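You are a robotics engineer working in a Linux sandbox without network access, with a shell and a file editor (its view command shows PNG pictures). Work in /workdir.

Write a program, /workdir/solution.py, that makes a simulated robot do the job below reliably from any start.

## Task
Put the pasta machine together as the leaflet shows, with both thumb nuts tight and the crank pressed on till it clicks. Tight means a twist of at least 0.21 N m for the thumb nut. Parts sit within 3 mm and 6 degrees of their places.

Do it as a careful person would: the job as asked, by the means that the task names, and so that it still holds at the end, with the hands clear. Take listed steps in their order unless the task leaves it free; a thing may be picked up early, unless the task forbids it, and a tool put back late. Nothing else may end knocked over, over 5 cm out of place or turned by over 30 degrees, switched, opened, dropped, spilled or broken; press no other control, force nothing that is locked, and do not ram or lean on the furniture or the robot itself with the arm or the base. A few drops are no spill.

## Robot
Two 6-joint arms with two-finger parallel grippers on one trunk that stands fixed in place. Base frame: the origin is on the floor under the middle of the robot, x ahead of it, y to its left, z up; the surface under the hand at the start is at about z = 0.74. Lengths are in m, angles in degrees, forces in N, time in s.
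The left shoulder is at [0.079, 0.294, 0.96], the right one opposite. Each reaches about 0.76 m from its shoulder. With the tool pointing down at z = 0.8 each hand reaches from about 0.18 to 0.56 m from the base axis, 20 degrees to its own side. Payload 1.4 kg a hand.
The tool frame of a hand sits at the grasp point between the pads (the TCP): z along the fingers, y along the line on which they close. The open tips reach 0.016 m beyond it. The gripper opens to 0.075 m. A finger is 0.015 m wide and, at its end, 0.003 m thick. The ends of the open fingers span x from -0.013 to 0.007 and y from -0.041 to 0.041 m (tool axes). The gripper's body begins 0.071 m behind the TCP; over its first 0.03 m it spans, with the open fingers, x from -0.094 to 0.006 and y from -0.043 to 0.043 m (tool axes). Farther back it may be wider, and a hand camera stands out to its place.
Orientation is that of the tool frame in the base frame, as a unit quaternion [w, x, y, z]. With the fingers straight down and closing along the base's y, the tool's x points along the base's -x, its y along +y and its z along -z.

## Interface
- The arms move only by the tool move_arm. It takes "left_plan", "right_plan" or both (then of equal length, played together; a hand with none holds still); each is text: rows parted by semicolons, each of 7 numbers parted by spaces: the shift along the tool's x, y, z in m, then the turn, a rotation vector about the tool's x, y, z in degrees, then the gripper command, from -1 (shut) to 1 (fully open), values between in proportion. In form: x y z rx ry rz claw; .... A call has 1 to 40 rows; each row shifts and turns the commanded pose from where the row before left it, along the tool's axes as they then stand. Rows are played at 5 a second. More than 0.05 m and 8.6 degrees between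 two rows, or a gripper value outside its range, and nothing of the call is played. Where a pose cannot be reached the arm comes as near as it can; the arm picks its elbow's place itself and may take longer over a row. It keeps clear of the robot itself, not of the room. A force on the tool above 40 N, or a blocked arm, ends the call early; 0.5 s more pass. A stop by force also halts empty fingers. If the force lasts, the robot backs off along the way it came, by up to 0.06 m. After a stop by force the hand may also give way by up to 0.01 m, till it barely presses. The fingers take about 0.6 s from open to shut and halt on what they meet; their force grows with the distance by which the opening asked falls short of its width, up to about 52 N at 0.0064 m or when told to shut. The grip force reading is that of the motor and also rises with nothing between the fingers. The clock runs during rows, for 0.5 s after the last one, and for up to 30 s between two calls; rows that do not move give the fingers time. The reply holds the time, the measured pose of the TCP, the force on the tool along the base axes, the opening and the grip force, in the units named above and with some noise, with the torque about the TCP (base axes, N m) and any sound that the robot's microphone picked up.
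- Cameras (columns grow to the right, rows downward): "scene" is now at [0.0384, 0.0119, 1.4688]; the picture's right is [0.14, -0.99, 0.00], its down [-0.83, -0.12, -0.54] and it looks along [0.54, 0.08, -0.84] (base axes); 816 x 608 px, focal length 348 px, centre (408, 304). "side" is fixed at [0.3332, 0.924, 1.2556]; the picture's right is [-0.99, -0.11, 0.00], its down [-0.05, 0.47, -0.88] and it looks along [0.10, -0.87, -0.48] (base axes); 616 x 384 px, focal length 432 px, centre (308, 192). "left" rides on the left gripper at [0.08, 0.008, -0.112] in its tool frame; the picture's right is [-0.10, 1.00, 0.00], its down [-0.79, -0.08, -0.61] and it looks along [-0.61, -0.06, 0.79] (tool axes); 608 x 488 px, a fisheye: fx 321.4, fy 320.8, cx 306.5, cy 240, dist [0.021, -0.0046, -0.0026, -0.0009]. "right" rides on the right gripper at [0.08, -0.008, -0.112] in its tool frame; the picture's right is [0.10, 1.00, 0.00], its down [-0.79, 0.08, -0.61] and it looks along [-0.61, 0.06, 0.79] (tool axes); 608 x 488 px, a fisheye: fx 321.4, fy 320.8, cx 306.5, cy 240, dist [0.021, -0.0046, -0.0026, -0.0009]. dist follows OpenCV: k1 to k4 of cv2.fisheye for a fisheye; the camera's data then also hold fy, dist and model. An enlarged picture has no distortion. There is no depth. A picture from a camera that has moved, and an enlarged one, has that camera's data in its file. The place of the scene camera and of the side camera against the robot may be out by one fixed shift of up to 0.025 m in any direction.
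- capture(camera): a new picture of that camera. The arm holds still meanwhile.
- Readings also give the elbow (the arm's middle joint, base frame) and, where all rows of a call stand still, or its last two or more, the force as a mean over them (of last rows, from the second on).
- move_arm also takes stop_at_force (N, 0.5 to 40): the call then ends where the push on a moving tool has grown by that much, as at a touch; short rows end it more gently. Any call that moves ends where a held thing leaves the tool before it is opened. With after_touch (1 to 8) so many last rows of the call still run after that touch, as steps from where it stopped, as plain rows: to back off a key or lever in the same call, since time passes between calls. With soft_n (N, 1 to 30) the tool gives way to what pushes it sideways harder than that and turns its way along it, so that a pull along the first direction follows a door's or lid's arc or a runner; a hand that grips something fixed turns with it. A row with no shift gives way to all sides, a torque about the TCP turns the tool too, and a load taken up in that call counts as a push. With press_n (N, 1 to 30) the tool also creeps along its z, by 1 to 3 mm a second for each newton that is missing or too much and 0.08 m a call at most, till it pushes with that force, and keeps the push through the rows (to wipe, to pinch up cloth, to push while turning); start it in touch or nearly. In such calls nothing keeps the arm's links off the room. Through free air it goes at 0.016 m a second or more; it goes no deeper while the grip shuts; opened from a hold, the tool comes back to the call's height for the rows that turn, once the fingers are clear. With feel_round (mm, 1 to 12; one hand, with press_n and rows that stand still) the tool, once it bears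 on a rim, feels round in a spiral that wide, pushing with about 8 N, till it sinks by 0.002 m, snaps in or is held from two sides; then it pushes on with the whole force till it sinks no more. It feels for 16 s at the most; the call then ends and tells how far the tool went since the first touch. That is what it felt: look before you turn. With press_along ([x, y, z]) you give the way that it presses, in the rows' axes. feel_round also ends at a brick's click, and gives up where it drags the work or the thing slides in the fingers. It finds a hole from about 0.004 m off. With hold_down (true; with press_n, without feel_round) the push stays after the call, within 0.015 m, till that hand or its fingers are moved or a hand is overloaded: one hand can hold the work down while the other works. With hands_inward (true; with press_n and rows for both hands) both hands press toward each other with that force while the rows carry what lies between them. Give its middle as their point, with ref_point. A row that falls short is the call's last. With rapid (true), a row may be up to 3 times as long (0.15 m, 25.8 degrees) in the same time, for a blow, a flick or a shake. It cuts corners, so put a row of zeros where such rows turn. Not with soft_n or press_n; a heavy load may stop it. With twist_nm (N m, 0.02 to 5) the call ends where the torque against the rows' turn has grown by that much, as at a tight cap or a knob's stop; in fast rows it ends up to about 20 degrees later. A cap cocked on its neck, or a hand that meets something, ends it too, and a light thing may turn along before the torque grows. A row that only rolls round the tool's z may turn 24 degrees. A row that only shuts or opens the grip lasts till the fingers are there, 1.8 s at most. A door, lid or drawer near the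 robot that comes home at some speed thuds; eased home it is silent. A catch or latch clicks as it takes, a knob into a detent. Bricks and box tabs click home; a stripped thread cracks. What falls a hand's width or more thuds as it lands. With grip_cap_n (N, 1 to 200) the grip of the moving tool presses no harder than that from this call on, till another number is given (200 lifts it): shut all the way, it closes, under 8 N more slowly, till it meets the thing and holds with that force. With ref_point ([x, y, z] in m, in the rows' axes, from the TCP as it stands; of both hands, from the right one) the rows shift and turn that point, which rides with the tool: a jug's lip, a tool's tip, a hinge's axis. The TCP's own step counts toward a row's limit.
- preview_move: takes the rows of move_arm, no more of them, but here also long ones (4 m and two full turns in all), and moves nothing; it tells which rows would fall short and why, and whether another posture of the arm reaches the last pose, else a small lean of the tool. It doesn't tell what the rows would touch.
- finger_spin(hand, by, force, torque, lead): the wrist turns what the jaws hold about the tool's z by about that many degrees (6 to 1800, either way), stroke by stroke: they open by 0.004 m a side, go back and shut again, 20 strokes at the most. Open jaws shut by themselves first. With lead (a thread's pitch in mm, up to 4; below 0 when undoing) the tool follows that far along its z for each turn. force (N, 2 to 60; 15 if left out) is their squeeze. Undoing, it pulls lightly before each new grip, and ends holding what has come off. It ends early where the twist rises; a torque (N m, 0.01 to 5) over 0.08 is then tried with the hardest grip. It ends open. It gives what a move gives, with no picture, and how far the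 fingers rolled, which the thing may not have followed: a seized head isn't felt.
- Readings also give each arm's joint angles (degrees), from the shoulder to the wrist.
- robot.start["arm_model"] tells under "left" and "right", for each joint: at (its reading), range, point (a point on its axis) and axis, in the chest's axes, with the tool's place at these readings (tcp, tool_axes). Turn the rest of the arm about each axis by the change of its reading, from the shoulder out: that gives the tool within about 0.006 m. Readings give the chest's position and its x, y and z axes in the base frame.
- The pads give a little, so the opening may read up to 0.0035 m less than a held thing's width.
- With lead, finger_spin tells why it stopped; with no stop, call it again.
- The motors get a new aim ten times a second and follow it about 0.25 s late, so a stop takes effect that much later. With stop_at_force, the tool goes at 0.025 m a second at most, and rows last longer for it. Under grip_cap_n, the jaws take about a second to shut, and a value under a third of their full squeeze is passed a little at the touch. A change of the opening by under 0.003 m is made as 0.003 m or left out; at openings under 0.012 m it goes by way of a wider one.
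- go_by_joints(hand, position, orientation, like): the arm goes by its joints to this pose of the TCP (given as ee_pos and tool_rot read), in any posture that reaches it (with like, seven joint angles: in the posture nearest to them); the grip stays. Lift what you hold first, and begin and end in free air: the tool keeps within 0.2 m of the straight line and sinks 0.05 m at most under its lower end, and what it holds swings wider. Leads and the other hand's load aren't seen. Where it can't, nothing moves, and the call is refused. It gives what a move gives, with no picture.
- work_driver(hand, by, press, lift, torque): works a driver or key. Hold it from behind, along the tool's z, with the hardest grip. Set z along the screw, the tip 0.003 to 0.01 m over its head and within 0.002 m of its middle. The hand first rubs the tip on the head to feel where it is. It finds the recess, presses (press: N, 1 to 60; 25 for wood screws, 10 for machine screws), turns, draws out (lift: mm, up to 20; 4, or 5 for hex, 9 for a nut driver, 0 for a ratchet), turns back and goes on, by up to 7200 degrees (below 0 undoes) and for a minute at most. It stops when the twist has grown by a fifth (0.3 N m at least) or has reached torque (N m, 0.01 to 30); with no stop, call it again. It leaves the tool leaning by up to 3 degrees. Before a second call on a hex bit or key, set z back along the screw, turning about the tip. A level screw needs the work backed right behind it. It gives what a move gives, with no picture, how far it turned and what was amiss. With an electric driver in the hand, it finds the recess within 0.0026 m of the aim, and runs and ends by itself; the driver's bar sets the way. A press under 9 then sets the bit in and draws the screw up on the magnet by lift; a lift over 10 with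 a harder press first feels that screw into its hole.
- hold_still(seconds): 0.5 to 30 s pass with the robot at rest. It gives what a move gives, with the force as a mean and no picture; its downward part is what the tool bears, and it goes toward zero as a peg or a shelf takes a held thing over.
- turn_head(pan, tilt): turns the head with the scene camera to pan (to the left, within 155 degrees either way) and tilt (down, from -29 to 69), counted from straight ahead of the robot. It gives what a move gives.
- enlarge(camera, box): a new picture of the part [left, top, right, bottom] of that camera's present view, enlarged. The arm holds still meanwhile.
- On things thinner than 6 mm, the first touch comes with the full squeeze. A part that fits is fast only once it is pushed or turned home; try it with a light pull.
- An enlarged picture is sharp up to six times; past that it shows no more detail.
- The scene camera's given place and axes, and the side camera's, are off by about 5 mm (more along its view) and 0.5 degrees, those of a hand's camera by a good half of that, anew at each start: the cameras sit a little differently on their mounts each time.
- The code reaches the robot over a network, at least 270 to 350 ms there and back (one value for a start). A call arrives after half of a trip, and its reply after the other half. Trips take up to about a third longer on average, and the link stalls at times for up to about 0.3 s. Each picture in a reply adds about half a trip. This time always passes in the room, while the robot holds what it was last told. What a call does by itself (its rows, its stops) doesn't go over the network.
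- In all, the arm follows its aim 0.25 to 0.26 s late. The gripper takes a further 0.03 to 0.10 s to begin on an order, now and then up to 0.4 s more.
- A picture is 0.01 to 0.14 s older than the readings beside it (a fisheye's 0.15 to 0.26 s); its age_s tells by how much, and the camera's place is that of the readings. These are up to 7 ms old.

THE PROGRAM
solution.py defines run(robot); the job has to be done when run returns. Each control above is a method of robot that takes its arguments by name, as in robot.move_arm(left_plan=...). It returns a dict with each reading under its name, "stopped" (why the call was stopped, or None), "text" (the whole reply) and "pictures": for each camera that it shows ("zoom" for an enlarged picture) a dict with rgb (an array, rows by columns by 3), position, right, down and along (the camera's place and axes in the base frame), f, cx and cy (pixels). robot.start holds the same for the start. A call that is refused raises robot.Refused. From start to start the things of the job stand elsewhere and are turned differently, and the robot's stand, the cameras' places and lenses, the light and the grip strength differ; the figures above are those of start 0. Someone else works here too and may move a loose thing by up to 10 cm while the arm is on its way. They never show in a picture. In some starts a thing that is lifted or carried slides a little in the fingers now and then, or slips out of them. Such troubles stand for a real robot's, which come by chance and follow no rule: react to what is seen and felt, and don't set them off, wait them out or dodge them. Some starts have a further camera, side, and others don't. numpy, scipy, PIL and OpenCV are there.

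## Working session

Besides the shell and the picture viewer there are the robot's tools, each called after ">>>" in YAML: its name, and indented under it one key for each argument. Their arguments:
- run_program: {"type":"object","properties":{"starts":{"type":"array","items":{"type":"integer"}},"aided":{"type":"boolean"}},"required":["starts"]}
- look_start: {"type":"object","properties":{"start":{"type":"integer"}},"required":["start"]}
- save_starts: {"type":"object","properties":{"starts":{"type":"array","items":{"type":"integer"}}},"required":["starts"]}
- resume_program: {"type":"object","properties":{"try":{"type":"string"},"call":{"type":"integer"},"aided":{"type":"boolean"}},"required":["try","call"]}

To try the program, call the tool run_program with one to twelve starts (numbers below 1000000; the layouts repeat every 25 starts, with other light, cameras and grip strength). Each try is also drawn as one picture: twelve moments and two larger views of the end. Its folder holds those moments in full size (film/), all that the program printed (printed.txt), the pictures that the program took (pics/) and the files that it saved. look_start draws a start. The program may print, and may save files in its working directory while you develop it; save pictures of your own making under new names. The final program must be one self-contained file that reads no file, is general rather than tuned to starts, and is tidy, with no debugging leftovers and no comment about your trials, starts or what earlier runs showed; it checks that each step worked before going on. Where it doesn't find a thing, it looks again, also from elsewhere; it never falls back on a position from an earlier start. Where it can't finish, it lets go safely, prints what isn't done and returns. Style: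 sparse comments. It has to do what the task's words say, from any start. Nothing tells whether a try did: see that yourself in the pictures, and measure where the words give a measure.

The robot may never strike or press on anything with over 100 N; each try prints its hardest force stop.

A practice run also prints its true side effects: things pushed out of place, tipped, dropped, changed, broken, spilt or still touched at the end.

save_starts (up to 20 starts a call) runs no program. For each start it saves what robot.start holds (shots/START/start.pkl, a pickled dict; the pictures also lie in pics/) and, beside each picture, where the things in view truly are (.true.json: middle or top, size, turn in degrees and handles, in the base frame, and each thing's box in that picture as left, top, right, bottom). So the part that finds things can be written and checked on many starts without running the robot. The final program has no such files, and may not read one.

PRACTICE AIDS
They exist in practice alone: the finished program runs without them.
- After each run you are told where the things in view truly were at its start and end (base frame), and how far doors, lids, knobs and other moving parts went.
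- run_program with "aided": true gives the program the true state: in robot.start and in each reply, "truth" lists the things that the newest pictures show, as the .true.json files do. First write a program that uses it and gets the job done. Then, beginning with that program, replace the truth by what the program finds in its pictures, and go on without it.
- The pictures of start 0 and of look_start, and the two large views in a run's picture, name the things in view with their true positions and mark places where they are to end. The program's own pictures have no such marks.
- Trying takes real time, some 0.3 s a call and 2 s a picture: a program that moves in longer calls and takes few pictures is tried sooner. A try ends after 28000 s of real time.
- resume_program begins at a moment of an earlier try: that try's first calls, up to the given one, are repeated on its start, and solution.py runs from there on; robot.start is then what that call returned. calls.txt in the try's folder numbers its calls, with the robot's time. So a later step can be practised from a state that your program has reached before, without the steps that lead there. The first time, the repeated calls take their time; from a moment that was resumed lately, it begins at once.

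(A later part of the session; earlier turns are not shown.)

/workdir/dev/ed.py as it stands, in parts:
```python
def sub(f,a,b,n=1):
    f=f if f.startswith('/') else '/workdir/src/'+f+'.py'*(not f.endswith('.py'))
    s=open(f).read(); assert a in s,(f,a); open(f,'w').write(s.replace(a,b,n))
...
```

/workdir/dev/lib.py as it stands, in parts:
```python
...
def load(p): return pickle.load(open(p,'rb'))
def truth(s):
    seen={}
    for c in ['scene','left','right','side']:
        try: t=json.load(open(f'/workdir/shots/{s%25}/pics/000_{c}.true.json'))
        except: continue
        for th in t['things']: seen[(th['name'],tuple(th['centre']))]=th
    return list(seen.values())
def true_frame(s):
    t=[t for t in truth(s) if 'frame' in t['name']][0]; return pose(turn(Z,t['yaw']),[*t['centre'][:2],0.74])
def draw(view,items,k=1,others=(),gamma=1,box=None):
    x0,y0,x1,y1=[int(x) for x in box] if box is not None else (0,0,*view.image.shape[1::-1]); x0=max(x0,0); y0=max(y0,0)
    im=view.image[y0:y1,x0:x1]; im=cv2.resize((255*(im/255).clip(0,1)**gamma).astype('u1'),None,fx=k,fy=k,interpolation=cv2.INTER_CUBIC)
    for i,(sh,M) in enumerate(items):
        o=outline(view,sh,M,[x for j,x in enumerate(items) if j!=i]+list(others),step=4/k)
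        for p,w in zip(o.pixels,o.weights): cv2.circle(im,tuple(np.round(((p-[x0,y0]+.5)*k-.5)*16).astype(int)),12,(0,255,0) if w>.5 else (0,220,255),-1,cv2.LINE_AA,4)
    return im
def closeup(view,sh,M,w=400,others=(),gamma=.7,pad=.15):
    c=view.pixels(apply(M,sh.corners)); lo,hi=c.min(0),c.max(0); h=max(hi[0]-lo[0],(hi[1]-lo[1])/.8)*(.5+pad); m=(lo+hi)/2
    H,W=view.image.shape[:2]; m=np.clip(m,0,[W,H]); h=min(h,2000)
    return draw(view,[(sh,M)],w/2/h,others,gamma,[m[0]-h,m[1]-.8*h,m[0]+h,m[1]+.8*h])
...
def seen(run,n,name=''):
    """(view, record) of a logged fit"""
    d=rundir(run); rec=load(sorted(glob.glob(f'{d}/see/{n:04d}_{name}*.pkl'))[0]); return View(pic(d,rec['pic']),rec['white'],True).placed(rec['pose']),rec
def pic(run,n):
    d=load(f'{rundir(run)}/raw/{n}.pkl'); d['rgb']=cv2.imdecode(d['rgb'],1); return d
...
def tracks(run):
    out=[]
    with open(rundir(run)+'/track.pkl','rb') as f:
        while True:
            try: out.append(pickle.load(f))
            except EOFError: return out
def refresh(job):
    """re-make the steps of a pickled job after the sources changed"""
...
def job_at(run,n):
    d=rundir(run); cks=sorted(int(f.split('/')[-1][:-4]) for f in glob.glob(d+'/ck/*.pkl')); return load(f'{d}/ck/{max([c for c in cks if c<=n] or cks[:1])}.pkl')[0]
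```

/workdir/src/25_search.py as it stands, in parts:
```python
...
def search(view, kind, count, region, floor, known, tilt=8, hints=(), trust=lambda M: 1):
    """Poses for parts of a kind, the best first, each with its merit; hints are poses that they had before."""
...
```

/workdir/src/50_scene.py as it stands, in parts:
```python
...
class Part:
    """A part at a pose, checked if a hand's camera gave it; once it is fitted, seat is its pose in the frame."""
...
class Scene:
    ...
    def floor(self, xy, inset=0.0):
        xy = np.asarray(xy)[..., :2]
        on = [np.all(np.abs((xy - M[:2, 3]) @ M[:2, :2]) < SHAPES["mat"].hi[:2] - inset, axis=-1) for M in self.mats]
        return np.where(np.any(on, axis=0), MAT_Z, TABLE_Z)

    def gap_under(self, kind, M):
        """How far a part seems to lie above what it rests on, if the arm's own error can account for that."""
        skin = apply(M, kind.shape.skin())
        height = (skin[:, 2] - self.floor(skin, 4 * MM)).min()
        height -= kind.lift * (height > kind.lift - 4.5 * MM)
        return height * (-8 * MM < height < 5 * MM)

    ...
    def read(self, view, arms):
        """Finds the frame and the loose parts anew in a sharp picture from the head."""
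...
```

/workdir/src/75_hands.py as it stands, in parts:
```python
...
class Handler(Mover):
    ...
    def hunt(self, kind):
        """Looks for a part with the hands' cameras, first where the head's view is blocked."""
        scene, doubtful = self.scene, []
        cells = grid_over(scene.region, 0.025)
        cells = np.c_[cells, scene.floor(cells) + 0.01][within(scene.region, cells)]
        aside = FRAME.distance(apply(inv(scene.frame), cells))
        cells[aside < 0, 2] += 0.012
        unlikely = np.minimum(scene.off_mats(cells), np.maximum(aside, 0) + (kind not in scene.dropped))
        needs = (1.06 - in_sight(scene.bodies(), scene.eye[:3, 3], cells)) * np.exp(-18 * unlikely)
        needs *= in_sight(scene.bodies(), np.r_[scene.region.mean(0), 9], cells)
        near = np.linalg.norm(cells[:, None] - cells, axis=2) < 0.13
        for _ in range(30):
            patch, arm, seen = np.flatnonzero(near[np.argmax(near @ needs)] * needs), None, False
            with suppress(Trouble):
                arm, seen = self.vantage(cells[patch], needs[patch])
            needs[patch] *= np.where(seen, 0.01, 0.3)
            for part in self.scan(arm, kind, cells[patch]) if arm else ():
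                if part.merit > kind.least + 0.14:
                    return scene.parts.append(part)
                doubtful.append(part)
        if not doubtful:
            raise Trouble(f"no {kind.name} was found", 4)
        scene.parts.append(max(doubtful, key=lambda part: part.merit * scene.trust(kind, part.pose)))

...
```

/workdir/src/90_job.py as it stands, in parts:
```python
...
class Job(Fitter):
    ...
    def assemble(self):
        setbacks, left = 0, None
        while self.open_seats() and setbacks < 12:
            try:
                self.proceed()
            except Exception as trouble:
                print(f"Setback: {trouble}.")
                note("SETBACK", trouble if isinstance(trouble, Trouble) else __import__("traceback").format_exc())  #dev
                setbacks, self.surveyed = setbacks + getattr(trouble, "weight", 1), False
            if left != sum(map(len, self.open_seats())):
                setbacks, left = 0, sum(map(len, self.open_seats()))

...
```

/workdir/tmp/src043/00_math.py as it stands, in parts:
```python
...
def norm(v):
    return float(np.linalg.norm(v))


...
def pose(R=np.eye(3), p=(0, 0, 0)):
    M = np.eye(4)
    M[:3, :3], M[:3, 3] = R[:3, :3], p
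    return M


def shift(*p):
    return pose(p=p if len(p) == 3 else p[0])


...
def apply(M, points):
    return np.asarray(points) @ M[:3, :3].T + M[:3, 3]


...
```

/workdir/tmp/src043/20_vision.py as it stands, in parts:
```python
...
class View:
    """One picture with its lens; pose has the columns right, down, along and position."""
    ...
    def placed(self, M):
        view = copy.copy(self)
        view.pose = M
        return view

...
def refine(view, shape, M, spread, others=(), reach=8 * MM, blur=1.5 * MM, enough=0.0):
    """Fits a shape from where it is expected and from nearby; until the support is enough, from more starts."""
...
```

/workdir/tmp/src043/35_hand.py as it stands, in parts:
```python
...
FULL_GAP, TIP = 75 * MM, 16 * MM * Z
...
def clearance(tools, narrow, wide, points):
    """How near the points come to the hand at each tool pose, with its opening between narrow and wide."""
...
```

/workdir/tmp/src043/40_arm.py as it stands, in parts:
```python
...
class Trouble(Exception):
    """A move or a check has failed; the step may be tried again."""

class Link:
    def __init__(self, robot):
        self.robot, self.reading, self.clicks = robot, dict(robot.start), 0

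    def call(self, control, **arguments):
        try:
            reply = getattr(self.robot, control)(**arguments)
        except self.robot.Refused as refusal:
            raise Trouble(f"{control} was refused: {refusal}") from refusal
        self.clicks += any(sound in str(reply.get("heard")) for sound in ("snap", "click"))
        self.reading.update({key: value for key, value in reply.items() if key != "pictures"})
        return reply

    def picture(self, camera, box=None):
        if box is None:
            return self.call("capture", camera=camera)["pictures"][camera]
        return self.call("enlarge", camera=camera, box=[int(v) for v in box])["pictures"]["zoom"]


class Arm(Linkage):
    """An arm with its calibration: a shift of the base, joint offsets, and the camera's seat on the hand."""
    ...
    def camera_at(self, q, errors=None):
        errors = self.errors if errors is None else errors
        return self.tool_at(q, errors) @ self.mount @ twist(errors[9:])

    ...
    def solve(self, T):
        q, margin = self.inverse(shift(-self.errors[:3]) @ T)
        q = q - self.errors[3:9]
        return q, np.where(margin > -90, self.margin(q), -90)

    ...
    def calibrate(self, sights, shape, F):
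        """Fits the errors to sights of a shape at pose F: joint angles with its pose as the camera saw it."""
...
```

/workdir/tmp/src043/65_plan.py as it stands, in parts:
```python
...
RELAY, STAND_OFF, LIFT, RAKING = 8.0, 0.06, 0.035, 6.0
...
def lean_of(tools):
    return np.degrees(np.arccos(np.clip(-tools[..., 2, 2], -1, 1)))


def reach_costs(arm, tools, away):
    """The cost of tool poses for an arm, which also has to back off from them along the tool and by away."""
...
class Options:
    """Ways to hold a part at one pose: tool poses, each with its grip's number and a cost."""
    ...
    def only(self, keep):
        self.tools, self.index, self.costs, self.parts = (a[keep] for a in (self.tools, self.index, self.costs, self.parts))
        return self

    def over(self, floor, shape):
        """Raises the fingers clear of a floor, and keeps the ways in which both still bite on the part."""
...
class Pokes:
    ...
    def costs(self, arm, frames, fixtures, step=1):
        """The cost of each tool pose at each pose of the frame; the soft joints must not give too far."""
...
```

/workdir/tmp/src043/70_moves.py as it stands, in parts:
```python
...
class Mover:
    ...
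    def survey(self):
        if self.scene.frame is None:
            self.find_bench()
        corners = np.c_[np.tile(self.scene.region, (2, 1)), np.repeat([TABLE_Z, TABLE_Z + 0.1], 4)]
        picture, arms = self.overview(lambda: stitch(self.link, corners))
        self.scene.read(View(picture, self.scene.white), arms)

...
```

```bash
cd /workdir; cat > /tmp/e.py <<'E'
from ed import *
sub('40_arm','class Link:','''class Lost(Trouble):
    """A part has been looked for everywhere."""


class Link:''')
sub('75_hands','raise Trouble(f"no {kind.name} was found", 4)','raise Lost(f"no {kind.name} was found")')
sub('90_job','getattr(trouble, "weight", 1)','(4 if isinstance(trouble, Lost) else 1)')
E
./py /tmp/e.py; ls runs/043_start113/ck | sort -n | tr '\n' ' '; sed -n 270,284p src/65_plan.py; cat src/35_hand.py
cat > /tmp/a.py <<'E'
from lib import *
job=job_at('043_start113',446); refresh(job); sc=job.scene
ims=[]
for n in (458,462):
    v,rec=seen('043_start113',n,'spot'); sh,M=rec['items'][0]; print(n,M[:3,3]*1e3,apply(M,sh.middle)*1e3,M[:3,:3].round(2).tolist(), v.pose[:3,3])
    ims.append(closeup(v,sh,M,500,pad=1.2))
    part=Part(KINDS['block'],M); kind=part.kind
    sc.parts.append(part)
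    o=Options(kind,M,kind.turns,True); print('all',len(o.costs))
    o.over(lambda p: sc.floor(p)+sc.gap_under(kind,M),kind.shape); print('over',len(o.costs))
    o.only(np.any([arm.solve(o.tools)[1] > 2 for arm in job.arms], 0)); print('reach',len(o.costs))
    points = sc.points(apply(M, kind.shape.middle), part); R=[]
    for away, back, extra, least in ((0, 0, 0, 1.5), (0, 1, 1, 4), (0, 0.6, 0, 3), (0.35, 0, 0, 1.5), (1, 0, 0, 1.5)):
        tools = shift(away * LIFT * Z) @ o.tools @ shift(-back * STAND_OFF * Z)
        R.append(clearance(tools, o.widths, np.minimum(o.widths + TAKE_GAP + extra, FULL_GAP), points)*1e3)
    R=np.array(R).T; rc=reach_costs(job.arms[1],o.tools,LIFT*Z)
    for i in np.argsort(-R[:,:4].min(1))[:12]: print(o.index[i],round(float(lean_of(o.tools[i]))),round(o.costs[i],1),R[i].round(1),round(rc[i],1),o.tools[i,:3,2].round(2),o.tools[i,:3,0].round(2), round(float(job.arms[1].solve(o.tools[i])[1])))
    sc.parts.remove(part)
h=min(i.shape[0] for i in ims)
cv2.imwrite('/workdir/tmp/m.png',np.hstack([i[:h] for i in ims])[...,::-1])
print([t for t in truth(13) if 'block' in t['name']])
E
rm -f tmp/m.png; ./py /tmp/a.py
```

```text
36.pkl 61.pkl 79.pkl 96.pkl 106.pkl 114.pkl 125.pkl 133.pkl 143.pkl 154.pkl 161.pkl 170.pkl 178.pkl 188.pkl 195.pkl 203.pkl 213.pkl 220.pkl 229.pkl 240.pkl 249.pkl 259.pkl 268.pkl 275.pkl 285.pkl 293.pkl 301.pkl 309.pkl 318.pkl 324.pkl 333.pkl 362.pkl 368.pkl 377.pkl 383.pkl 392.pkl 402.pkl 410.pkl 419.pkl 425.pkl 446.pkl 635.pkl         for step in range(1, 9):
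            stroke = 0.01 * step * way
            M = shift(stroke) @ part.pose
            if (part.kind.shape.distance(apply(inv(M), points)).min(initial=1) < min(room - 0.5 * MM, 3 * MM)
                    or (skin[:, 2] - scene.floor(skin + stroke)).min() < min((skin[:, 2] - scene.floor(skin)).min(), 0) - 3 * MM
                    or not within(scene.outline((0.04, 0.15), 0.15), part.middle + stroke)):
                break
            taking = table_options(scene, arms, part.kind, M, part, True).holds.min() if step in (1, 2, 3, 5, 8) else np.inf
            if taking + step / 3 < best[0]:
                ends = shift(stroke) @ tools
                totals = costs + [reach_costs(arm, ends, 0.02 * Z) for arm in arms] + taking + step / 3
                totals += room_costs(clearance(ends, 0, 0, points), 4 * MM) + 40 * np.linalg.norm(np.cross(levers, way)[:, 2:], axis=1)
                side, i = np.unravel_index(totals.argmin(), totals.shape)
                best = min(best, (totals.min(), (arms[side], part, tools[i], stroke)), key=lambda entry: entry[0])
    return best[1]
# ---------------------------------------------------------------- the hand's shape

FINGER_SECTIONS = ((16, -7, 3), (-10, -29, 7), (-40, -58, 17), (-55, -94, 22), (-72, -94, 22))
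PALM = [Box((-94, 7), (-43, 43), (-101, -69), HAND), Rod(2, (-44, 0), (-140, -101), 33, HAND),
        Box((-85, -3), (-42, 42), (-205, -135), HAND)]
CAMERA = [Box((70, 110), (-24, 24), (-137, -96), HAND), Box((-15, 75), (-8, 8), (-130, -110), HAND)]
LINKS = [Shape([Rod(2, (0, 0), (-100, 25), 42, OTHER)]),
         Shape([Box((-25, 25), (-32, 32), (-20, 180), OTHER), Box((-32, 32), (-44, 44), (180, 295), OTHER)]),
         Shape([Box((-25, 90), (-44, 44), (0, 85), OTHER), Box((90, 275), (-32, 32), (35, 85), OTHER)]),
         Shape([Box((-25, 105), (-38, 38), (-30, 65), OTHER)])]
BULGES = ((2, (0.12, 0, 0.06), 0.04), (2, (0.19, 0, 0.06), 0.04), (2, (0.25, 0, 0.06), 0.04),
          (3, (0.02, 0, 0.017), 0.052), (3, (0.075, 0, 0.017), 0.052))
BALLS = (((-0.044, 0, -0.085), 0.06), ((-0.044, 0, -0.17), 0.06), ((0.09, 0, -0.116), 0.035))
FULL_GAP, TIP = 75 * MM, 16 * MM * Z


def finger(inner, side=1, extra=0):
    rings = [((back - extra, 6.5 + extra), sorted([side * (inner - extra / 2), side * (inner + thick + extra)]),
              z + extra * (z > 0)) for z, back, thick in FINGER_SECTIONS]
    return [Taper(a, b, HAND) for a, b in zip(rings, rings[1:])]


def hand_shape(opening):
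    """The hand as it hides things from its camera, a little larger than life."""
    return Shape(PALM + [solid for side in SIDES for solid in finger(opening / MM / 2, side, 2)])


class Field:
    """Distances from some solids, tabulated."""

    def __init__(self, solids, grain, reach):
        shape = Shape(solids)
        self.lo, self.grain = shape.lo - reach, grain
        grid = np.stack(np.meshgrid(*map(np.arange, self.lo, shape.hi + reach, [grain] * 3), indexing="ij"), -1)
        self.table = np.float32([shape.distance(layer.reshape(-1, 3)).reshape(layer.shape[:2]) for layer in grid])

    def __call__(self, *coordinates):
        index = [np.clip((c - lo) / self.grain + 0.5, 0, n - 1).astype(np.int32)
                 for c, lo, n in zip(coordinates, self.lo.tolist(), self.table.shape)]
        return self.table[tuple(index)]


FINGER_FIELD, BODY_FIELD = Field(finger(0), MM, 30 * MM), Field(PALM + CAMERA, 3 * MM, 40 * MM)


def in_tool(tools, points):
    tools, points = np.float32(tools), np.float32(points)
    return tools[:, :3, :3].transpose(0, 2, 1) @ (points.T[None] - tools[:, :3, 3:])


def clearance(tools, narrow, wide, points):
    """How near the points come to the hand at each tool pose, with its opening between narrow and wide."""
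    room = np.full(len(tools), 0.03)
    narrow, wide = (np.broadcast_to(np.float32(v) / 2, len(tools))[:, None] for v in (narrow, wide))
    for i in range(0, len(tools) if len(points) else 0, 40):
        part = slice(i, i + 40)
        x, y, z = in_tool(tools[part], points).transpose(1, 0, 2)
        out = np.abs(y) - np.clip(np.abs(y), narrow[part], wide[part])
        room[part] = np.minimum(FINGER_FIELD(x, out, z).min(1), BODY_FIELD(x, y, z).min(1) - 3 * MM)
    return room


def extremes(tools, wide):
    """The hand's outermost points at each tool pose; the first eight are the finger tips'."""
    tips = np.array([(x, s * y, z, s) for z, back, thick in (FINGER_SECTIONS[0], FINGER_SECTIONS[3])
                     for x in (back, 6.5) for y in (0, thick) for s in SIDES])
    rest = np.vstack([Shape([solid]).corners for solid in (PALM[0], PALM[2], CAMERA[0])])
    local = np.vstack([tips[:, :3] * MM, rest]) + np.multiply.outer(
        np.broadcast_to(wide, len(tools)) / 2, np.outer(np.r_[tips[:, 3], np.zeros(len(rest))], Y))
    return local @ tools[:, :3, :3].transpose(0, 2, 1) + tools[:, None, :3, 3]
458 [ 172.9348 -346.8129  752.6985] [ 175.1845 -346.8429  752.7153] [[0.01, -0.01, -1.0], [-0.0, -1.0, 0.01], [-1.0, 0.0, -0.01]] [ 0.2309 -0.1371  1.101 ]
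all 810
over 466
reach 154
26 31 3.8 [ 9.2 16.3 14.5  8.5 -2.1] 0.0 [-0.49 -0.17 -0.86] [-0.87  0.01  0.49] 37
25 30 0.7 [ 7.8 17.1 15.5  8.5 -1.5] 0.0 [-0.49  0.   -0.87] [-0.87  0.01  0.49] 37
26 31 3.7 [ 7.8 14.8 14.5  8.5 -2.2] 0.0 [-0.48  0.18 -0.86] [-0.87  0.01  0.49] 39
26 30 1.3 [ 7.8 18.2 15.5  8.5 -1.5] 0.0 [-0.49  0.   -0.87] [-0.87  0.01  0.49] 38
25 31 5.1 [ 7.8 15.  13.5  7.5 -2.3] 0.0 [-0.49 -0.17 -0.86] [-0.87  0.01  0.49] 36
25 31 4.8 [ 7.8 13.8 13.5  7.5 -2.4] 0.0 [-0.48  0.18 -0.86] [-0.87  0.01  0.49] 39
24 30 1.6 [ 7.  15.7 13.5  7.5 -2.5] 0.0 [-0.49  0.   -0.87] [-0.87  0.01  0.49] 37
26 30 2.8 [ 5.1 10.7 11.5  4.5 -2. ] 0.0 [-0.48 -0.1  -0.87] [-0.85 -0.17  0.49] 36
26 31 5.3 [ 5.1 14.  11.5  4.5 -2.5] 0.0 [-0.51 -0.06 -0.86] [-0.85  0.19  0.49] 38
25 30 2.2 [ 4.1  9.5 11.5  4.5 -2. ] 0.0 [-0.48 -0.1  -0.87] [-0.85 -0.17  0.49] 36
26 30 2.8 [ 6.9  8.9 10.5  3.5 -0.5] 0.0 [-0.48  0.11 -0.87] [-0.85  0.19  0.49] 38
25 30 2.2 [ 5.1  7.6 10.3  3.5 -1.6] 0.0 [-0.48  0.11 -0.87] [-0.85  0.19  0.49] 38
462 [ 162.0604 -344.4204  754.3114] [ 164.3097 -344.4517  754.2649] [[-0.02, -0.01, -1.0], [0.01, -1.0, 0.01], [-1.0, -0.01, 0.02]] [ 0.1891 -0.3533  0.9482]
all 810
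over 475
reach 145
25 31 0.8 [ 6.5  8.2  6.5 -0.5 -3. ] 0.0 [-0.52  0.02 -0.86] [-0.86  0.01  0.52] 36
26 31 1.4 [ 6.5  9.6  6.5 -0.5 -3. ] 0.0 [-0.52  0.02 -0.86] [-0.86  0.01  0.52] 36
26 33 6.0 [ 5.5  5.5  5.5 -0.5 -4. ] 0.0 [-0.51  0.19 -0.84] [-0.86  0.01  0.52] 38
26 32 4.7 [ 6.5  6.6  6.5 -0.5 -3. ] 0.0 [-0.51 -0.15 -0.84] [-0.86  0.01  0.52] 35
24 31 2.1 [ 4.5  6.   5.5 -1.5 -3.5] 0.0 [-0.52  0.02 -0.86] [-0.86  0.01  0.52] 36
25 31 2.2 [ 0.5  2.   2.5 -3.5 -4. ] 0.0 [-0.51 -0.09 -0.86] [-0.84 -0.17  0.52] 35
26 33 7.4 [ 2.5  6.8  3.5 -3.5 -3. ] 0.0 [-0.54  0.08 -0.84] [-0.84 -0.17  0.52] 38
26 31 2.8 [ 0.5  2.5  2.5 -3.5 -4. ] 0.0 [-0.51 -0.09 -0.86] [-0.84 -0.17  0.52] 35
26 32 6.2 [ 1.5  5.5  2.5 -3.5 -5. ] 0.0 [-0.53 -0.04 -0.84] [-0.84  0.18  0.52] 37
26 31 2.8 [-0.3  1.5  2.5 -4.5 -5. ] 0.0 [-0.5   0.13 -0.86] [-0.84  0.18  0.52] 37
25 31 2.2 [-0.5  1.   2.5 -4.5 -5. ] 0.0 [-0.5   0.13 -0.86] [-0.84  0.18  0.52] 37
24 31 3.6 [-0.5  1.   1.5 -4.7 -3.2] 0.0 [-0.51 -0.09 -0.86] [-0.84 -0.17  0.52] 34
[{'name': 'bearing block', 'centre': [0.413, -0.376, 0.763], 'size': [0.019, 0.022, 0.029], 'yaw': 115.0, 'tilt': 0, 'foot_top_z': [0.749, 0.778], 'box': [389, 317, 410, 343]}, {'name': 'bearing block', 'centre': [0.171, -0.336, 0.75], 'size': [0.019, 0.022, 0.029], 'yaw': 175.0, 'tilt': 90, 'foot_top_z': [0.74, 0.759], 'box': [226, 354, 231, 367]}, {'name': 'bearing block', 'centre': [0.239, -0.293, 0.763], 'size': [0.019, 0.022, 0.029], 'yaw': -91.0, 'tilt': 0, 'foot_top_z': [0.749, 0.778], 'box': [251, 311, 270, 336]}, {'name': 'bearing block', 'centre': [0.321, -0.308, 0.763], 'size': [0.019, 0.022, 0.029], 'yaw': -36.0, 'tilt': 0, 'foot_top_z': [0.749, 0.778], 'box': [310, 305, 327, 329]}]
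```

View /workdir/tmp/m.png

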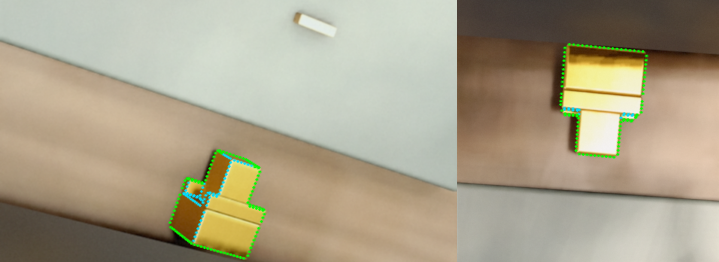

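```bash
cd /workdir; sed -n '/def calibrate/,/return/p' src/40_arm.py; sed -n '/def tool_at/,/def camera_at/p' src/40_arm.py | head -40
cat > /tmp/a.py <<'E'
from lib import *
ims=[]
for d in sorted(glob.glob('/workdir/runs/04[013]_start*')):
    s=int(d.split('start')[1]); cks=sorted(int(f.split('/')[-1][:-4]) for f in glob.glob(d+'/ck/*.pkl'))
    job=load(f'{d}/ck/{cks[1]}.pkl')[0]; sc=job.scene; F=true_frame(s)
    n=int(sorted(glob.glob(d+'/see/*survey.jpg'))[0].split('/')[-1][:4])
    p=[k for k in range(1,n) if os.path.exists(f'{d}/raw/{k}.pkl') and pic(d,k)['f']<400][-1]
    v=View(pic(d,p),sc.white); raw=v.pose; v=v.placed(sc.eye)
    f=refine(v,SHAPES['stand'],np.eye(4),(15,15,1,.2,.2,.5),[b for a in job.arms for b in ()],0.03,4*MM)
    print(d[-13:],((sc.frame-F)[:2,3]*1e3).round(1),'eye',((sc.eye-raw)[:3,3]*1e3).round(1),'errs',[(a.errors[:3]*1e3).round(0) for a in job.arms],'stand',(f.pose[:3,3]*1e3).round(1),round(f.support,2))
    if len(ims)<2: ims.append(draw(v,[(SHAPES['stand'],f.pose)],1))
cv2.imwrite('/workdir/tmp/m.png',np.hstack(ims)[...,::-1])
E
rm -f tmp/m.png; ./py /tmp/a.py
```

```text
    def calibrate(self, sights, shape, F):
        """Fits the errors to sights of a shape at pose F: joint angles with its pose as the camera saw it."""
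        def residuals(scaled):
            rows = [scaled]
            for q, seen in sights:
                M = self.camera_at(q, scaled * self.SPREAD) @ seen
                rows += [(apply(M, shape.middle) - apply(F, shape.middle)) / (0.8 * MM), logm(M @ inv(F)) / 0.003]
            return np.concatenate(rows)
    def tool_at(self, q, errors=None):
        errors = self.errors if errors is None else errors
        return shift(errors[:3]) @ self.forward(q + errors[3:9])

    def camera_at(self, q, errors=None):Traceback (most recent call last):
  File "/tmp/a.py", line 7, in <module>
    p=[k for k in range(1,n) if os.path.exists(f'{d}/raw/{k}.pkl') and pic(d,k)['f']<400][-1]
      ~~~~~~~~~~~~~~~~~~~~~~~~~~~~~~~~~~~~~~~~~~~~~~~~~~~~~~~~~~~~~~~~~~~~~~~~~~~~~~~~~~~^^^^
IndexError: list index out of range
```

View /workdir/tmp/m.png

```text
The path /workdir/tmp/m.png does not exist. Please provide a valid path.
```

```bash
cd /workdir; cat > /tmp/a.py <<'E'
from lib import *
ims=[]
for d in sorted(glob.glob('/workdir/runs/04[13]_start*')):
    s=int(d.split('start')[1]); cks=sorted(int(f.split('/')[-1][:-4]) for f in glob.glob(d+'/ck/*.pkl'))
    job=load(f'{d}/ck/{cks[1]}.pkl')[0]; sc=job.scene; F=true_frame(s)
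    n=int(sorted(glob.glob(d+'/see/*survey.jpg'))[0].split('/')[-1][:4])
    P=[k for k in range(1,n) if os.path.exists(f'{d}/raw/{k}.pkl')]
    p=P[0]
    v=View(pic(d,p),sc.white); raw=v.pose; v=v.placed(sc.eye)
    f=refine(v,SHAPES['stand'],np.eye(4),(15,15,1,.2,.2,.5),[b for a in job.arms for b in ()],0.03,4*MM)
    print(d[-13:],((sc.frame-F)[:2,3]*1e3).round(1),'eye',((sc.eye-raw)[:3,3]*1e3).round(1),'errs',[(a.errors[:3]*1e3).round(0) for a in job.arms],'stand',(f.pose[:3,3]*1e3).round(1),round(f.support,2))
    if s in (113,100): ims.append(draw(v,[(SHAPES['stand'],f.pose)],1))
cv2.imwrite('/workdir/tmp/m.png',np.hstack(ims)[...,::-1])
E
rm -f tmp/m.png; ./py /tmp/a.py; grep -n SPREAD src/40_arm.py | head -3
```

```text
s/041_start78 [-9.3  3.6] eye [-1.9  1.9 12.7] errs [array([-9.,  2., -1.]), array([-26.,   1.,   3.])] stand [-10.7   1.9   1.5] 0.66
s/041_start79 [-4.1 -2.3] eye [-5.3 -2.3 -0.4] errs [array([ 3.,  1., -2.]), array([-19.,  -0.,  -1.])] stand [-7.3 -1.4 -0.1] 0.7
s/041_start82 [-0.4  3.7] eye [-7.6  4.5 11. ] errs [array([-3.,  5.,  1.]), array([2., 9., 1.])] stand [-0.7  4.9  0.7] 0.83
s/041_start88 [ 7.2 -1.6] eye [ 0.  -3.7  7. ] errs [array([10., -1., -2.]), array([17., -5., -3.])] stand [ 7.7 -1.7  0.4] 0.72
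s/041_start91 [-2.7  2.9] eye [0.  5.9 7.7] errs [array([-2., -1., -3.]), array([-5.,  8., -2.])] stand [-3.7  3.8  0.9] 0.74
s/041_start93 [ 5.7 10.9] eye [ 1.3 -0.4 17.3] errs [array([-5., 11., -1.]), array([ 8., 10.,  3.])] stand [ 3.5 -5.5  0.3] 0.67
s/041_start94 [-8.   0.4] eye [ 3.3 -4.3 10.1] errs [array([-23.,   1.,   1.]), array([-5., -0., -1.])] stand [-8.8 -0.8  0.9] 0.7
s/041_start98 [1.7 7.5] eye [-4.1  3.3 10.6] errs [array([-12.,   8.,   0.]), array([ 9.,  6., -6.])] stand [0.5 7.3 1.2] 0.68
/043_start100 [2.1 2.8] eye [-5.3  1.6  6.5] errs [array([5., 4., 1.]), array([-2.,  3.,  2.])] stand [0.  5.5 0.4] 0.75
/043_start101 [ 3.7 12.6] eye [-4.   4.2  9.2] errs [array([10.,  9., -2.]), array([-3., 12.,  2.])] stand [ 4.  13.2  0.2] 0.7
/043_start102 [-7.2 -5.7] eye [-3.3  0.1  7.9] errs [array([-7., -7.,  1.]), array([-7., -1., -3.])] stand [-8.8 -3.1  0.9] 0.77
/043_start106 [ 2.2 10.5] eye [ 1.7  2.6 14.7] errs [array([6., 3., 2.]), array([13., 11., -3.])] stand [1.8 9.7 1.3] 0.72
/043_start108 [8.5 4.5] eye [ 1.8 -1.1 18. ] errs [array([-16.,   9.,  -2.]), array([4., 8., 1.])] stand [7.3 8.  0.5] 0.78
/043_start109 [-2.3 -4.4] eye [-1.9  0.2 11.3] errs [array([ 3., -6.,  1.]), array([-5., -4., -3.])] stand [-4.4 -0.3  0.4] 0.66
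/043_start113 [-1.1 -7.7] eye [ 3.7 -0.  10.4] errs [array([ 1., -8., -1.]), array([  9., -11.,  -4.])] stand [-1.  -8.5  0.7] 0.69
/043_start119 [5.  2.7] eye [-3.7  5.2  5.3] errs [array([-9.,  5.,  1.]), array([ 4.,  4., -0.])] stand [3.7 3.7 0.7] 0.74
33:    SPREAD = np.r_[[0.012] * 3, [1.5] * 3, [4] * 3, [0.0025] * 3, [0.006] * 3]
220:                M = self.camera_at(q, scaled * self.SPREAD) @ seen
224:        best = least_squares(residuals, self.errors / self.SPREAD, loss="soft_l1", f_scale=2.5)
```

View /workdir/tmp/m.png

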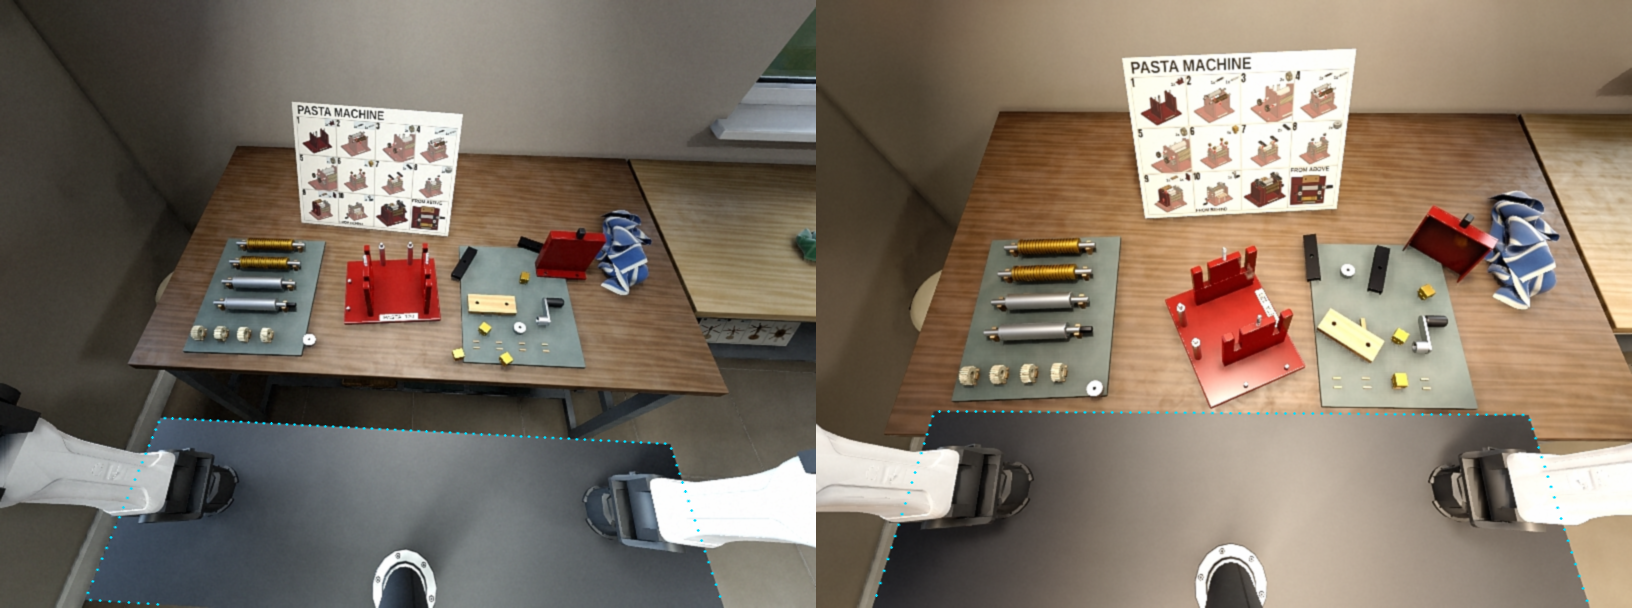

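```bash
cd /workdir; cat > /tmp/a.py <<'E'
from lib import *
import re
D={}
for d in sorted(glob.glob('/workdir/runs/04[013]_start*')):
    s=int(d.split('start')[1]); cks=sorted(int(f.split('/')[-1][:-4]) for f in glob.glob(d+'/ck/*.pkl'))
    job=load(f'{d}/ck/{cks[1]}.pkl')[0]; sc=job.scene; F=true_frame(s); sh=np.r_[(sc.frame-F)[:2,3],0]
    T=tracks(d); log=open(d+'/log.txt').read().splitlines()
    def qat(n,name): return [t for t in T if t['n']<=n and t['name']==name][-1]['q']
    cal={'left':[],'right':[]}; spots=[]; tr=truth(s)
    for l in log:
        w=l.split()
        if len(w)>3 and w[1]=='SEE' and w[2]=='cal' and float(w[3])>.4 and int(w[0])<=cks[1]:
            n=int(w[0]); rec=load(f'{d}/see/{n:04d}_cal.pkl'); name='left' if n<=cks[0] else 'right'
            cal[name].append((qat(n,name),inv(rec['pose'])@rec['items'][0][1]))
        if len(w)>3 and w[1]=='SEE' and w[2]=='spot':
            n=int(w[0]); rec=load(f'{d}/see/{n:04d}_spot.pkl'); shp,M=rec['items'][0]; m=apply(M,shp.middle)
            mer=float(re.search(r'[a-z] ([0-9.]+) ',l).group(1))
            c=min(tr,key=lambda t:norm(np.array(t['centre'])+sh-m))
            if mer>.4 and norm(np.array(c['centre'])+sh-m)<.02 and any(k in c['name'] for k in('block','gear','keeper','grooved','smooth')):
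                a=min(job.arms,key=lambda a:norm((a.camera_at(qat(n,a.name))-rec['pose'])[:3,3]))
                spots.append((a.name,qat(n,a.name),apply(inv(rec['pose']),m),np.array(c['centre']),c['name']))
    D[d[-12:]]=(job.arms,sc.frame,sh,cal,spots)
pickle.dump(D,open('/workdir/tmp/caldata.pkl','wb'))
E
./py /tmp/a.py; sed -n 28,75p src/40_arm.py; sed -n 214,230p src/40_arm.py
cat > /tmp/b.py <<'E'
from lib import *
D=load('/workdir/tmp/caldata.pkl')
base=Arm.SPREAD.copy()
for tr,j,anch in ((12,1.5,0),(12,1.5,1),(5,1.5,1),(2.5,1.5,1),(2.5,3,1),(1,1.5,1)):
    Arm.SPREAD=base.copy(); Arm.SPREAD[:3]=tr*MM; Arm.SPREAD[3:6]=j; E=[]; R=[]
    for k,(arms,F,sh,cal,spots) in D.items():
        for a in arms:
            a.errors=np.zeros(15); m=a.calibrate(cal[a.name],FRAME,shift(-sh*anch)@F); R+=list(np.linalg.norm(m,axis=1))
            E+=[apply(a.camera_at(q),p)-c-sh*(1-anch) for n,q,p,c,_ in spots if n==a.name]
    E=np.array(E)*1e3; print(tr,j,anch,len(E),'mean',E.mean(0).round(1),'sd',E.std(0).round(2),'p95',np.percentile(np.abs(E-E.mean(0)),95,axis=0).round(1),'resid',np.median(R).round(2))
E
./py /tmp/b.py
```

```text
class Arm(Linkage):
    """An arm with its calibration: a shift of the base, joint offsets, and the camera's seat on the hand."""

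    SPREAD = np.r_[[0.012] * 3, [1.5] * 3, [4] * 3, [0.0025] * 3, [0.006] * 3]
    PLAY, STICK = 0.15, 0.2

    def __init__(self, link, name):
        super().__init__(link.robot.start, name)
        self.link, self.name = link, name
        self.errors, self.calibrated = np.zeros(15), False
        self.read = self.reading()
        self.command, self.sag, self.way, self.slack = self.read.copy(), np.zeros(6), np.zeros(6), 0.0
        self.lens = View(link.robot.start["pictures"][name])
        self.mount = inv(self.forward(self.read)) @ self.lens.pose
        self.tints, self.claw, self.load = [], 1.0, None

    def value(self, key):
        return np.array(self.link.reading[f"{self.name}_{key}"])

    def reading(self):
        """The joint angles, sharpened by the tool's pose, which is read more finely."""
        q = self.from_listed(self.value("joint angles"))
        T = pose(Rotation.from_quat(np.roll(self.value("tool_rot"), -1)).as_matrix(), self.value("ee_pos"))
        back, weights = inv(self.forward(q)), np.repeat([1e4, 1e3], 3)
        J = np.array([untwist(back @ A) * weights / 0.01 for A in self.forward(q + 0.01 * np.eye(6))]).T
        return q + np.linalg.solve(J.T @ J + np.eye(6) / 0.04 ** 2, J.T @ (untwist(back @ T) * weights))

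    def update(self):
        before, self.read = self.read, self.reading()
        self.slack = float(np.clip(self.slack - (self.read - before)[0], -self.PLAY, self.PLAY))

    @property
    def q(self):
        return self.read + self.slack * np.eye(6)[0]

    @property
    def opening(self):
        return float(self.value("finger_gap"))

    def tool_at(self, q, errors=None):
        errors = self.errors if errors is None else errors
        return shift(errors[:3]) @ self.forward(q + errors[3:9])

    def camera_at(self, q, errors=None):
        errors = self.errors if errors is None else errors
        return self.tool_at(q, errors) @ self.mount @ twist(errors[9:])

    def calibrate(self, sights, shape, F):
        """Fits the errors to sights of a shape at pose F: joint angles with its pose as the camera saw it."""
        def residuals(scaled):
            rows = [scaled]
            for q, seen in sights:
                M = self.camera_at(q, scaled * self.SPREAD) @ seen
                rows += [(apply(M, shape.middle) - apply(F, shape.middle)) / (0.8 * MM), logm(M @ inv(F)) / 0.003]
            return np.concatenate(rows)

        best = least_squares(residuals, self.errors / self.SPREAD, loss="soft_l1", f_scale=2.5)
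        self.errors = best.x * self.SPREAD
        return best.fun[15:].reshape(-1, 6)
12 1.5 0 276 mean [-2.7 -0.1  0.3] sd [3.08 2.38 2.35] p95 [5.3 4.5 4.6] resid 2.31
12 1.5 1 276 mean [-2.7 -0.1  0.3] sd [3.08 2.38 2.35] p95 [5.3 4.5 4.6] resid 2.3
5 1.5 1 276 mean [-2.8 -0.1  0.3] sd [3.14 2.36 2.34] p95 [5.5 4.4 4.6] resid 2.3
2.5 1.5 1 276 mean [-2.9 -0.2  0.3] sd [3.27 2.36 2.32] p95 [6.  4.7 4.5] resid 2.3
2.5 3 1 276 mean [-2.9 -0.2  0.3] sd [3.3  2.35 2.33] p95 [6.1 4.6 4.5] resid 2.3
1 1.5 1 276 mean [-3.  -0.2  0.2] sd [3.65 2.57 2.32] p95 [7.2 5.2 4.4] resid 2.44
```

```bash
cd /workdir; sed -n 76,215p src/40_arm.py
```

```text
    @property
    def pose(self):
        return self.tool_at(self.q)

    def bodies(self, q=None):
        q = self.q if q is None else q
        return [*zip(LINKS, self.chain(q)), (Shape(hand_shape(self.opening).solids + CAMERA), self.tool_at(q))]

    def room(self, q, bodies):
        """Roughly how far the forearm and the hand keep from some bodies in each posture."""
        frames = [*self.chain(q), self.tool_at(q)]
        return np.min([shape.distance((inv(M) @ frames[i] @ np.r_[centre, 1])[:, :3]) - radius for shape, M in bodies
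                       for i, centre, radius in (*BULGES, *((-1, *ball) for ball in BALLS))], 0)

    def solve(self, T):
        q, margin = self.inverse(shift(-self.errors[:3]) @ T)
        q = q - self.errors[3:9]
        return q, np.where(margin > -90, self.margin(q), -90)

    def rows(self, commands):
        """The rows that lead through commanded joint angles, each with the angles at its end."""
        last = self.command
        for q in np.clip(commands, self.low + 0.2, self.high - 0.2):
            for n in itertools.count(1):
                between = np.linspace(last, q, n + 1)
                poses = self.forward(between)
                steps = np.array([untwist(inv(A) @ B) for A, B in zip(poses, poses[1:])])
                steps[:, 3:] = np.degrees(steps[:, 3:])
                if np.all(np.linalg.norm(steps.reshape(-1, 2, 3), axis=2) < (0.045, 8.3)):
                    break
            yield from zip((" ".join(f"{v:.6f}" for v in (*step, self.claw)) for step in steps), between[1:])
            last = q

    def play(self, commands, **settings):
        """Plays commanded joint angles, and tells why that was cut short, if it was."""
        rows = list(self.rows(commands))
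        for first in range(0, len(rows), 40):
            texts, aims = zip(*rows[first:first + 40])
            give = self.command - self.read
            reply = self.link.call("move_arm", **{f"{self.name}_plan": "; ".join(texts)}, **settings)
            self.update()
            self.command = aims[-1]
            track(self)  #dev
            stopped = reply["stopped"] or next((key for key in reply if "out of reach" in key), None)
            if stopped:
                self.command = self.read + (self.sag + self.bearing(self.read) if reply["stopped"] else give)
                self.way = np.zeros(6)
                return stopped
        return None

    def follow(self, path, forces=None):
        """Takes the joints along a path, leading each by its sag, its friction, and the forces to exert on the way."""
        commands, last = [], self.q
        for q, exerted in zip(path, forces or itertools.repeat(())):
            self.way = np.where(np.abs(q - last) > 0.06, np.sign(q - last), self.way)
            commands.append(q + self.sag + self.lead() + self.bearing(q, exerted))
            last = q
        return self.play(commands)

    def bearing(self, q, forces=()):
        if self.load:
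            kind = self.load.part.kind
            forces = [*forces, (WEIGHTS[kind.name] * Z, apply(self.load.pose, kind.shape.middle))]
        return sum(self.deflection(q, force, point) for force, point in forces)

    def lead(self):
        return self.way * (self.STICK + self.PLAY * np.eye(6)[0])

    def twist(self):
        """The torque about the roll joint, by how far it trails its command."""
        return float(((self.command - self.read - self.sag - self.lead()) * self.STIFFNESS)[5])

    def joints(self, poses):
        q, margin = self.solve(np.asarray(poses))
        if np.min(margin) < 0.5:
            raise Trouble(f"out of the {self.name} arm's reach")
        return q

    def straight(self, T, step=0.02, start=None):
        """Joint angles along the straight way to a pose."""
        start = self.pose if start is None else start
        distance, degrees = gap(start, T)
        n = int(max(distance / step, degrees / 7)) + 1
        return self.joints([blend(start, T, (i + 1) / n) for i in range(n)])

    def run(self, path, within=2 * MM, tries=3):
        """Follows a path through free air and corrects the end by the readings."""
        drift = self.sag - np.clip(self.sag, -0.7, 0.7)
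        self.sag, self.command = self.sag - drift, self.command - drift
        goal, sag, before = path[-1], self.sag, np.inf
        for _ in range(tries):
            stopped = self.follow(path)
            distance, degrees = gap(self.pose, self.tool_at(goal))
            if stopped or (min(distance, before) > within + 6 * MM and distance > 0.7 * before):
                self.sag = sag
                self.follow([self.q])
                raise Trouble(f"the {self.name} arm was stopped: {stopped or 'something is in its way'}")
            miss, before, path = goal - self.q, distance, [goal]
            self.sag = self.sag + miss * np.where(np.abs(miss) > 0.3, 0.9, 0.7) / max(np.abs(miss).max() / 4, 1)
            if distance < within and degrees < 0.6 + 300 * within:
                return

    def go(self, T, within=2 * MM, step=0.02, tries=3):
        self.run(self.straight(T, step), within, tries)

    def bear(self, q, force, rows=2):
        """Pushes with the finger tips from a posture."""
        return self.follow([q] * rows, [[(force, TIP)]] * rows)

    def touch(self, T, direction, beyond, step=0.004):
        """Moves to a pose at which something should be met, and aims a little beyond it."""
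        return self.follow(self.straight(shift(direction * beyond) @ T, step))

    def set_opening(self, opening):
        self.claw = float(np.clip(2 * opening / FULL_GAP - 1, -1, 1))

    def openings(self):
        """The least and the greatest opening on the way to the one asked for."""
        return sorted([self.opening, self.opening if self.load else (self.claw + 1) / 2 * FULL_GAP])

    def grip(self, opening, newtons=200):
        self.set_opening(opening)
        self.play([self.command], grip_cap_n=newtons)

    def look(self, points=None):
        """A picture from the hand, enlarged round some points, and the hand as it stands in it."""
        box = None
        if points is not None:
            pixels = self.lens.placed(self.camera_at(self.q)).pixels(points)
            size = np.array(self.lens.image.shape[1::-1])
            middle = np.clip((pixels.min(0) + pixels.max(0)) / 2, 70, size - 70)
            half = np.clip(np.ptp(pixels, axis=0) / 2 + 8, 55, 190)
            box = [*np.maximum(middle - half, 0), *np.minimum(middle + half, size)]
        picture = self.link.picture(self.name, box)
        self.update()
        view = View(picture, 95 * np.median(self.tints, 0), True)
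        return view.placed(self.camera_at(self.q)), (hand_shape(self.opening), self.pose)

    def calibrate(self, sights, shape, F):
```

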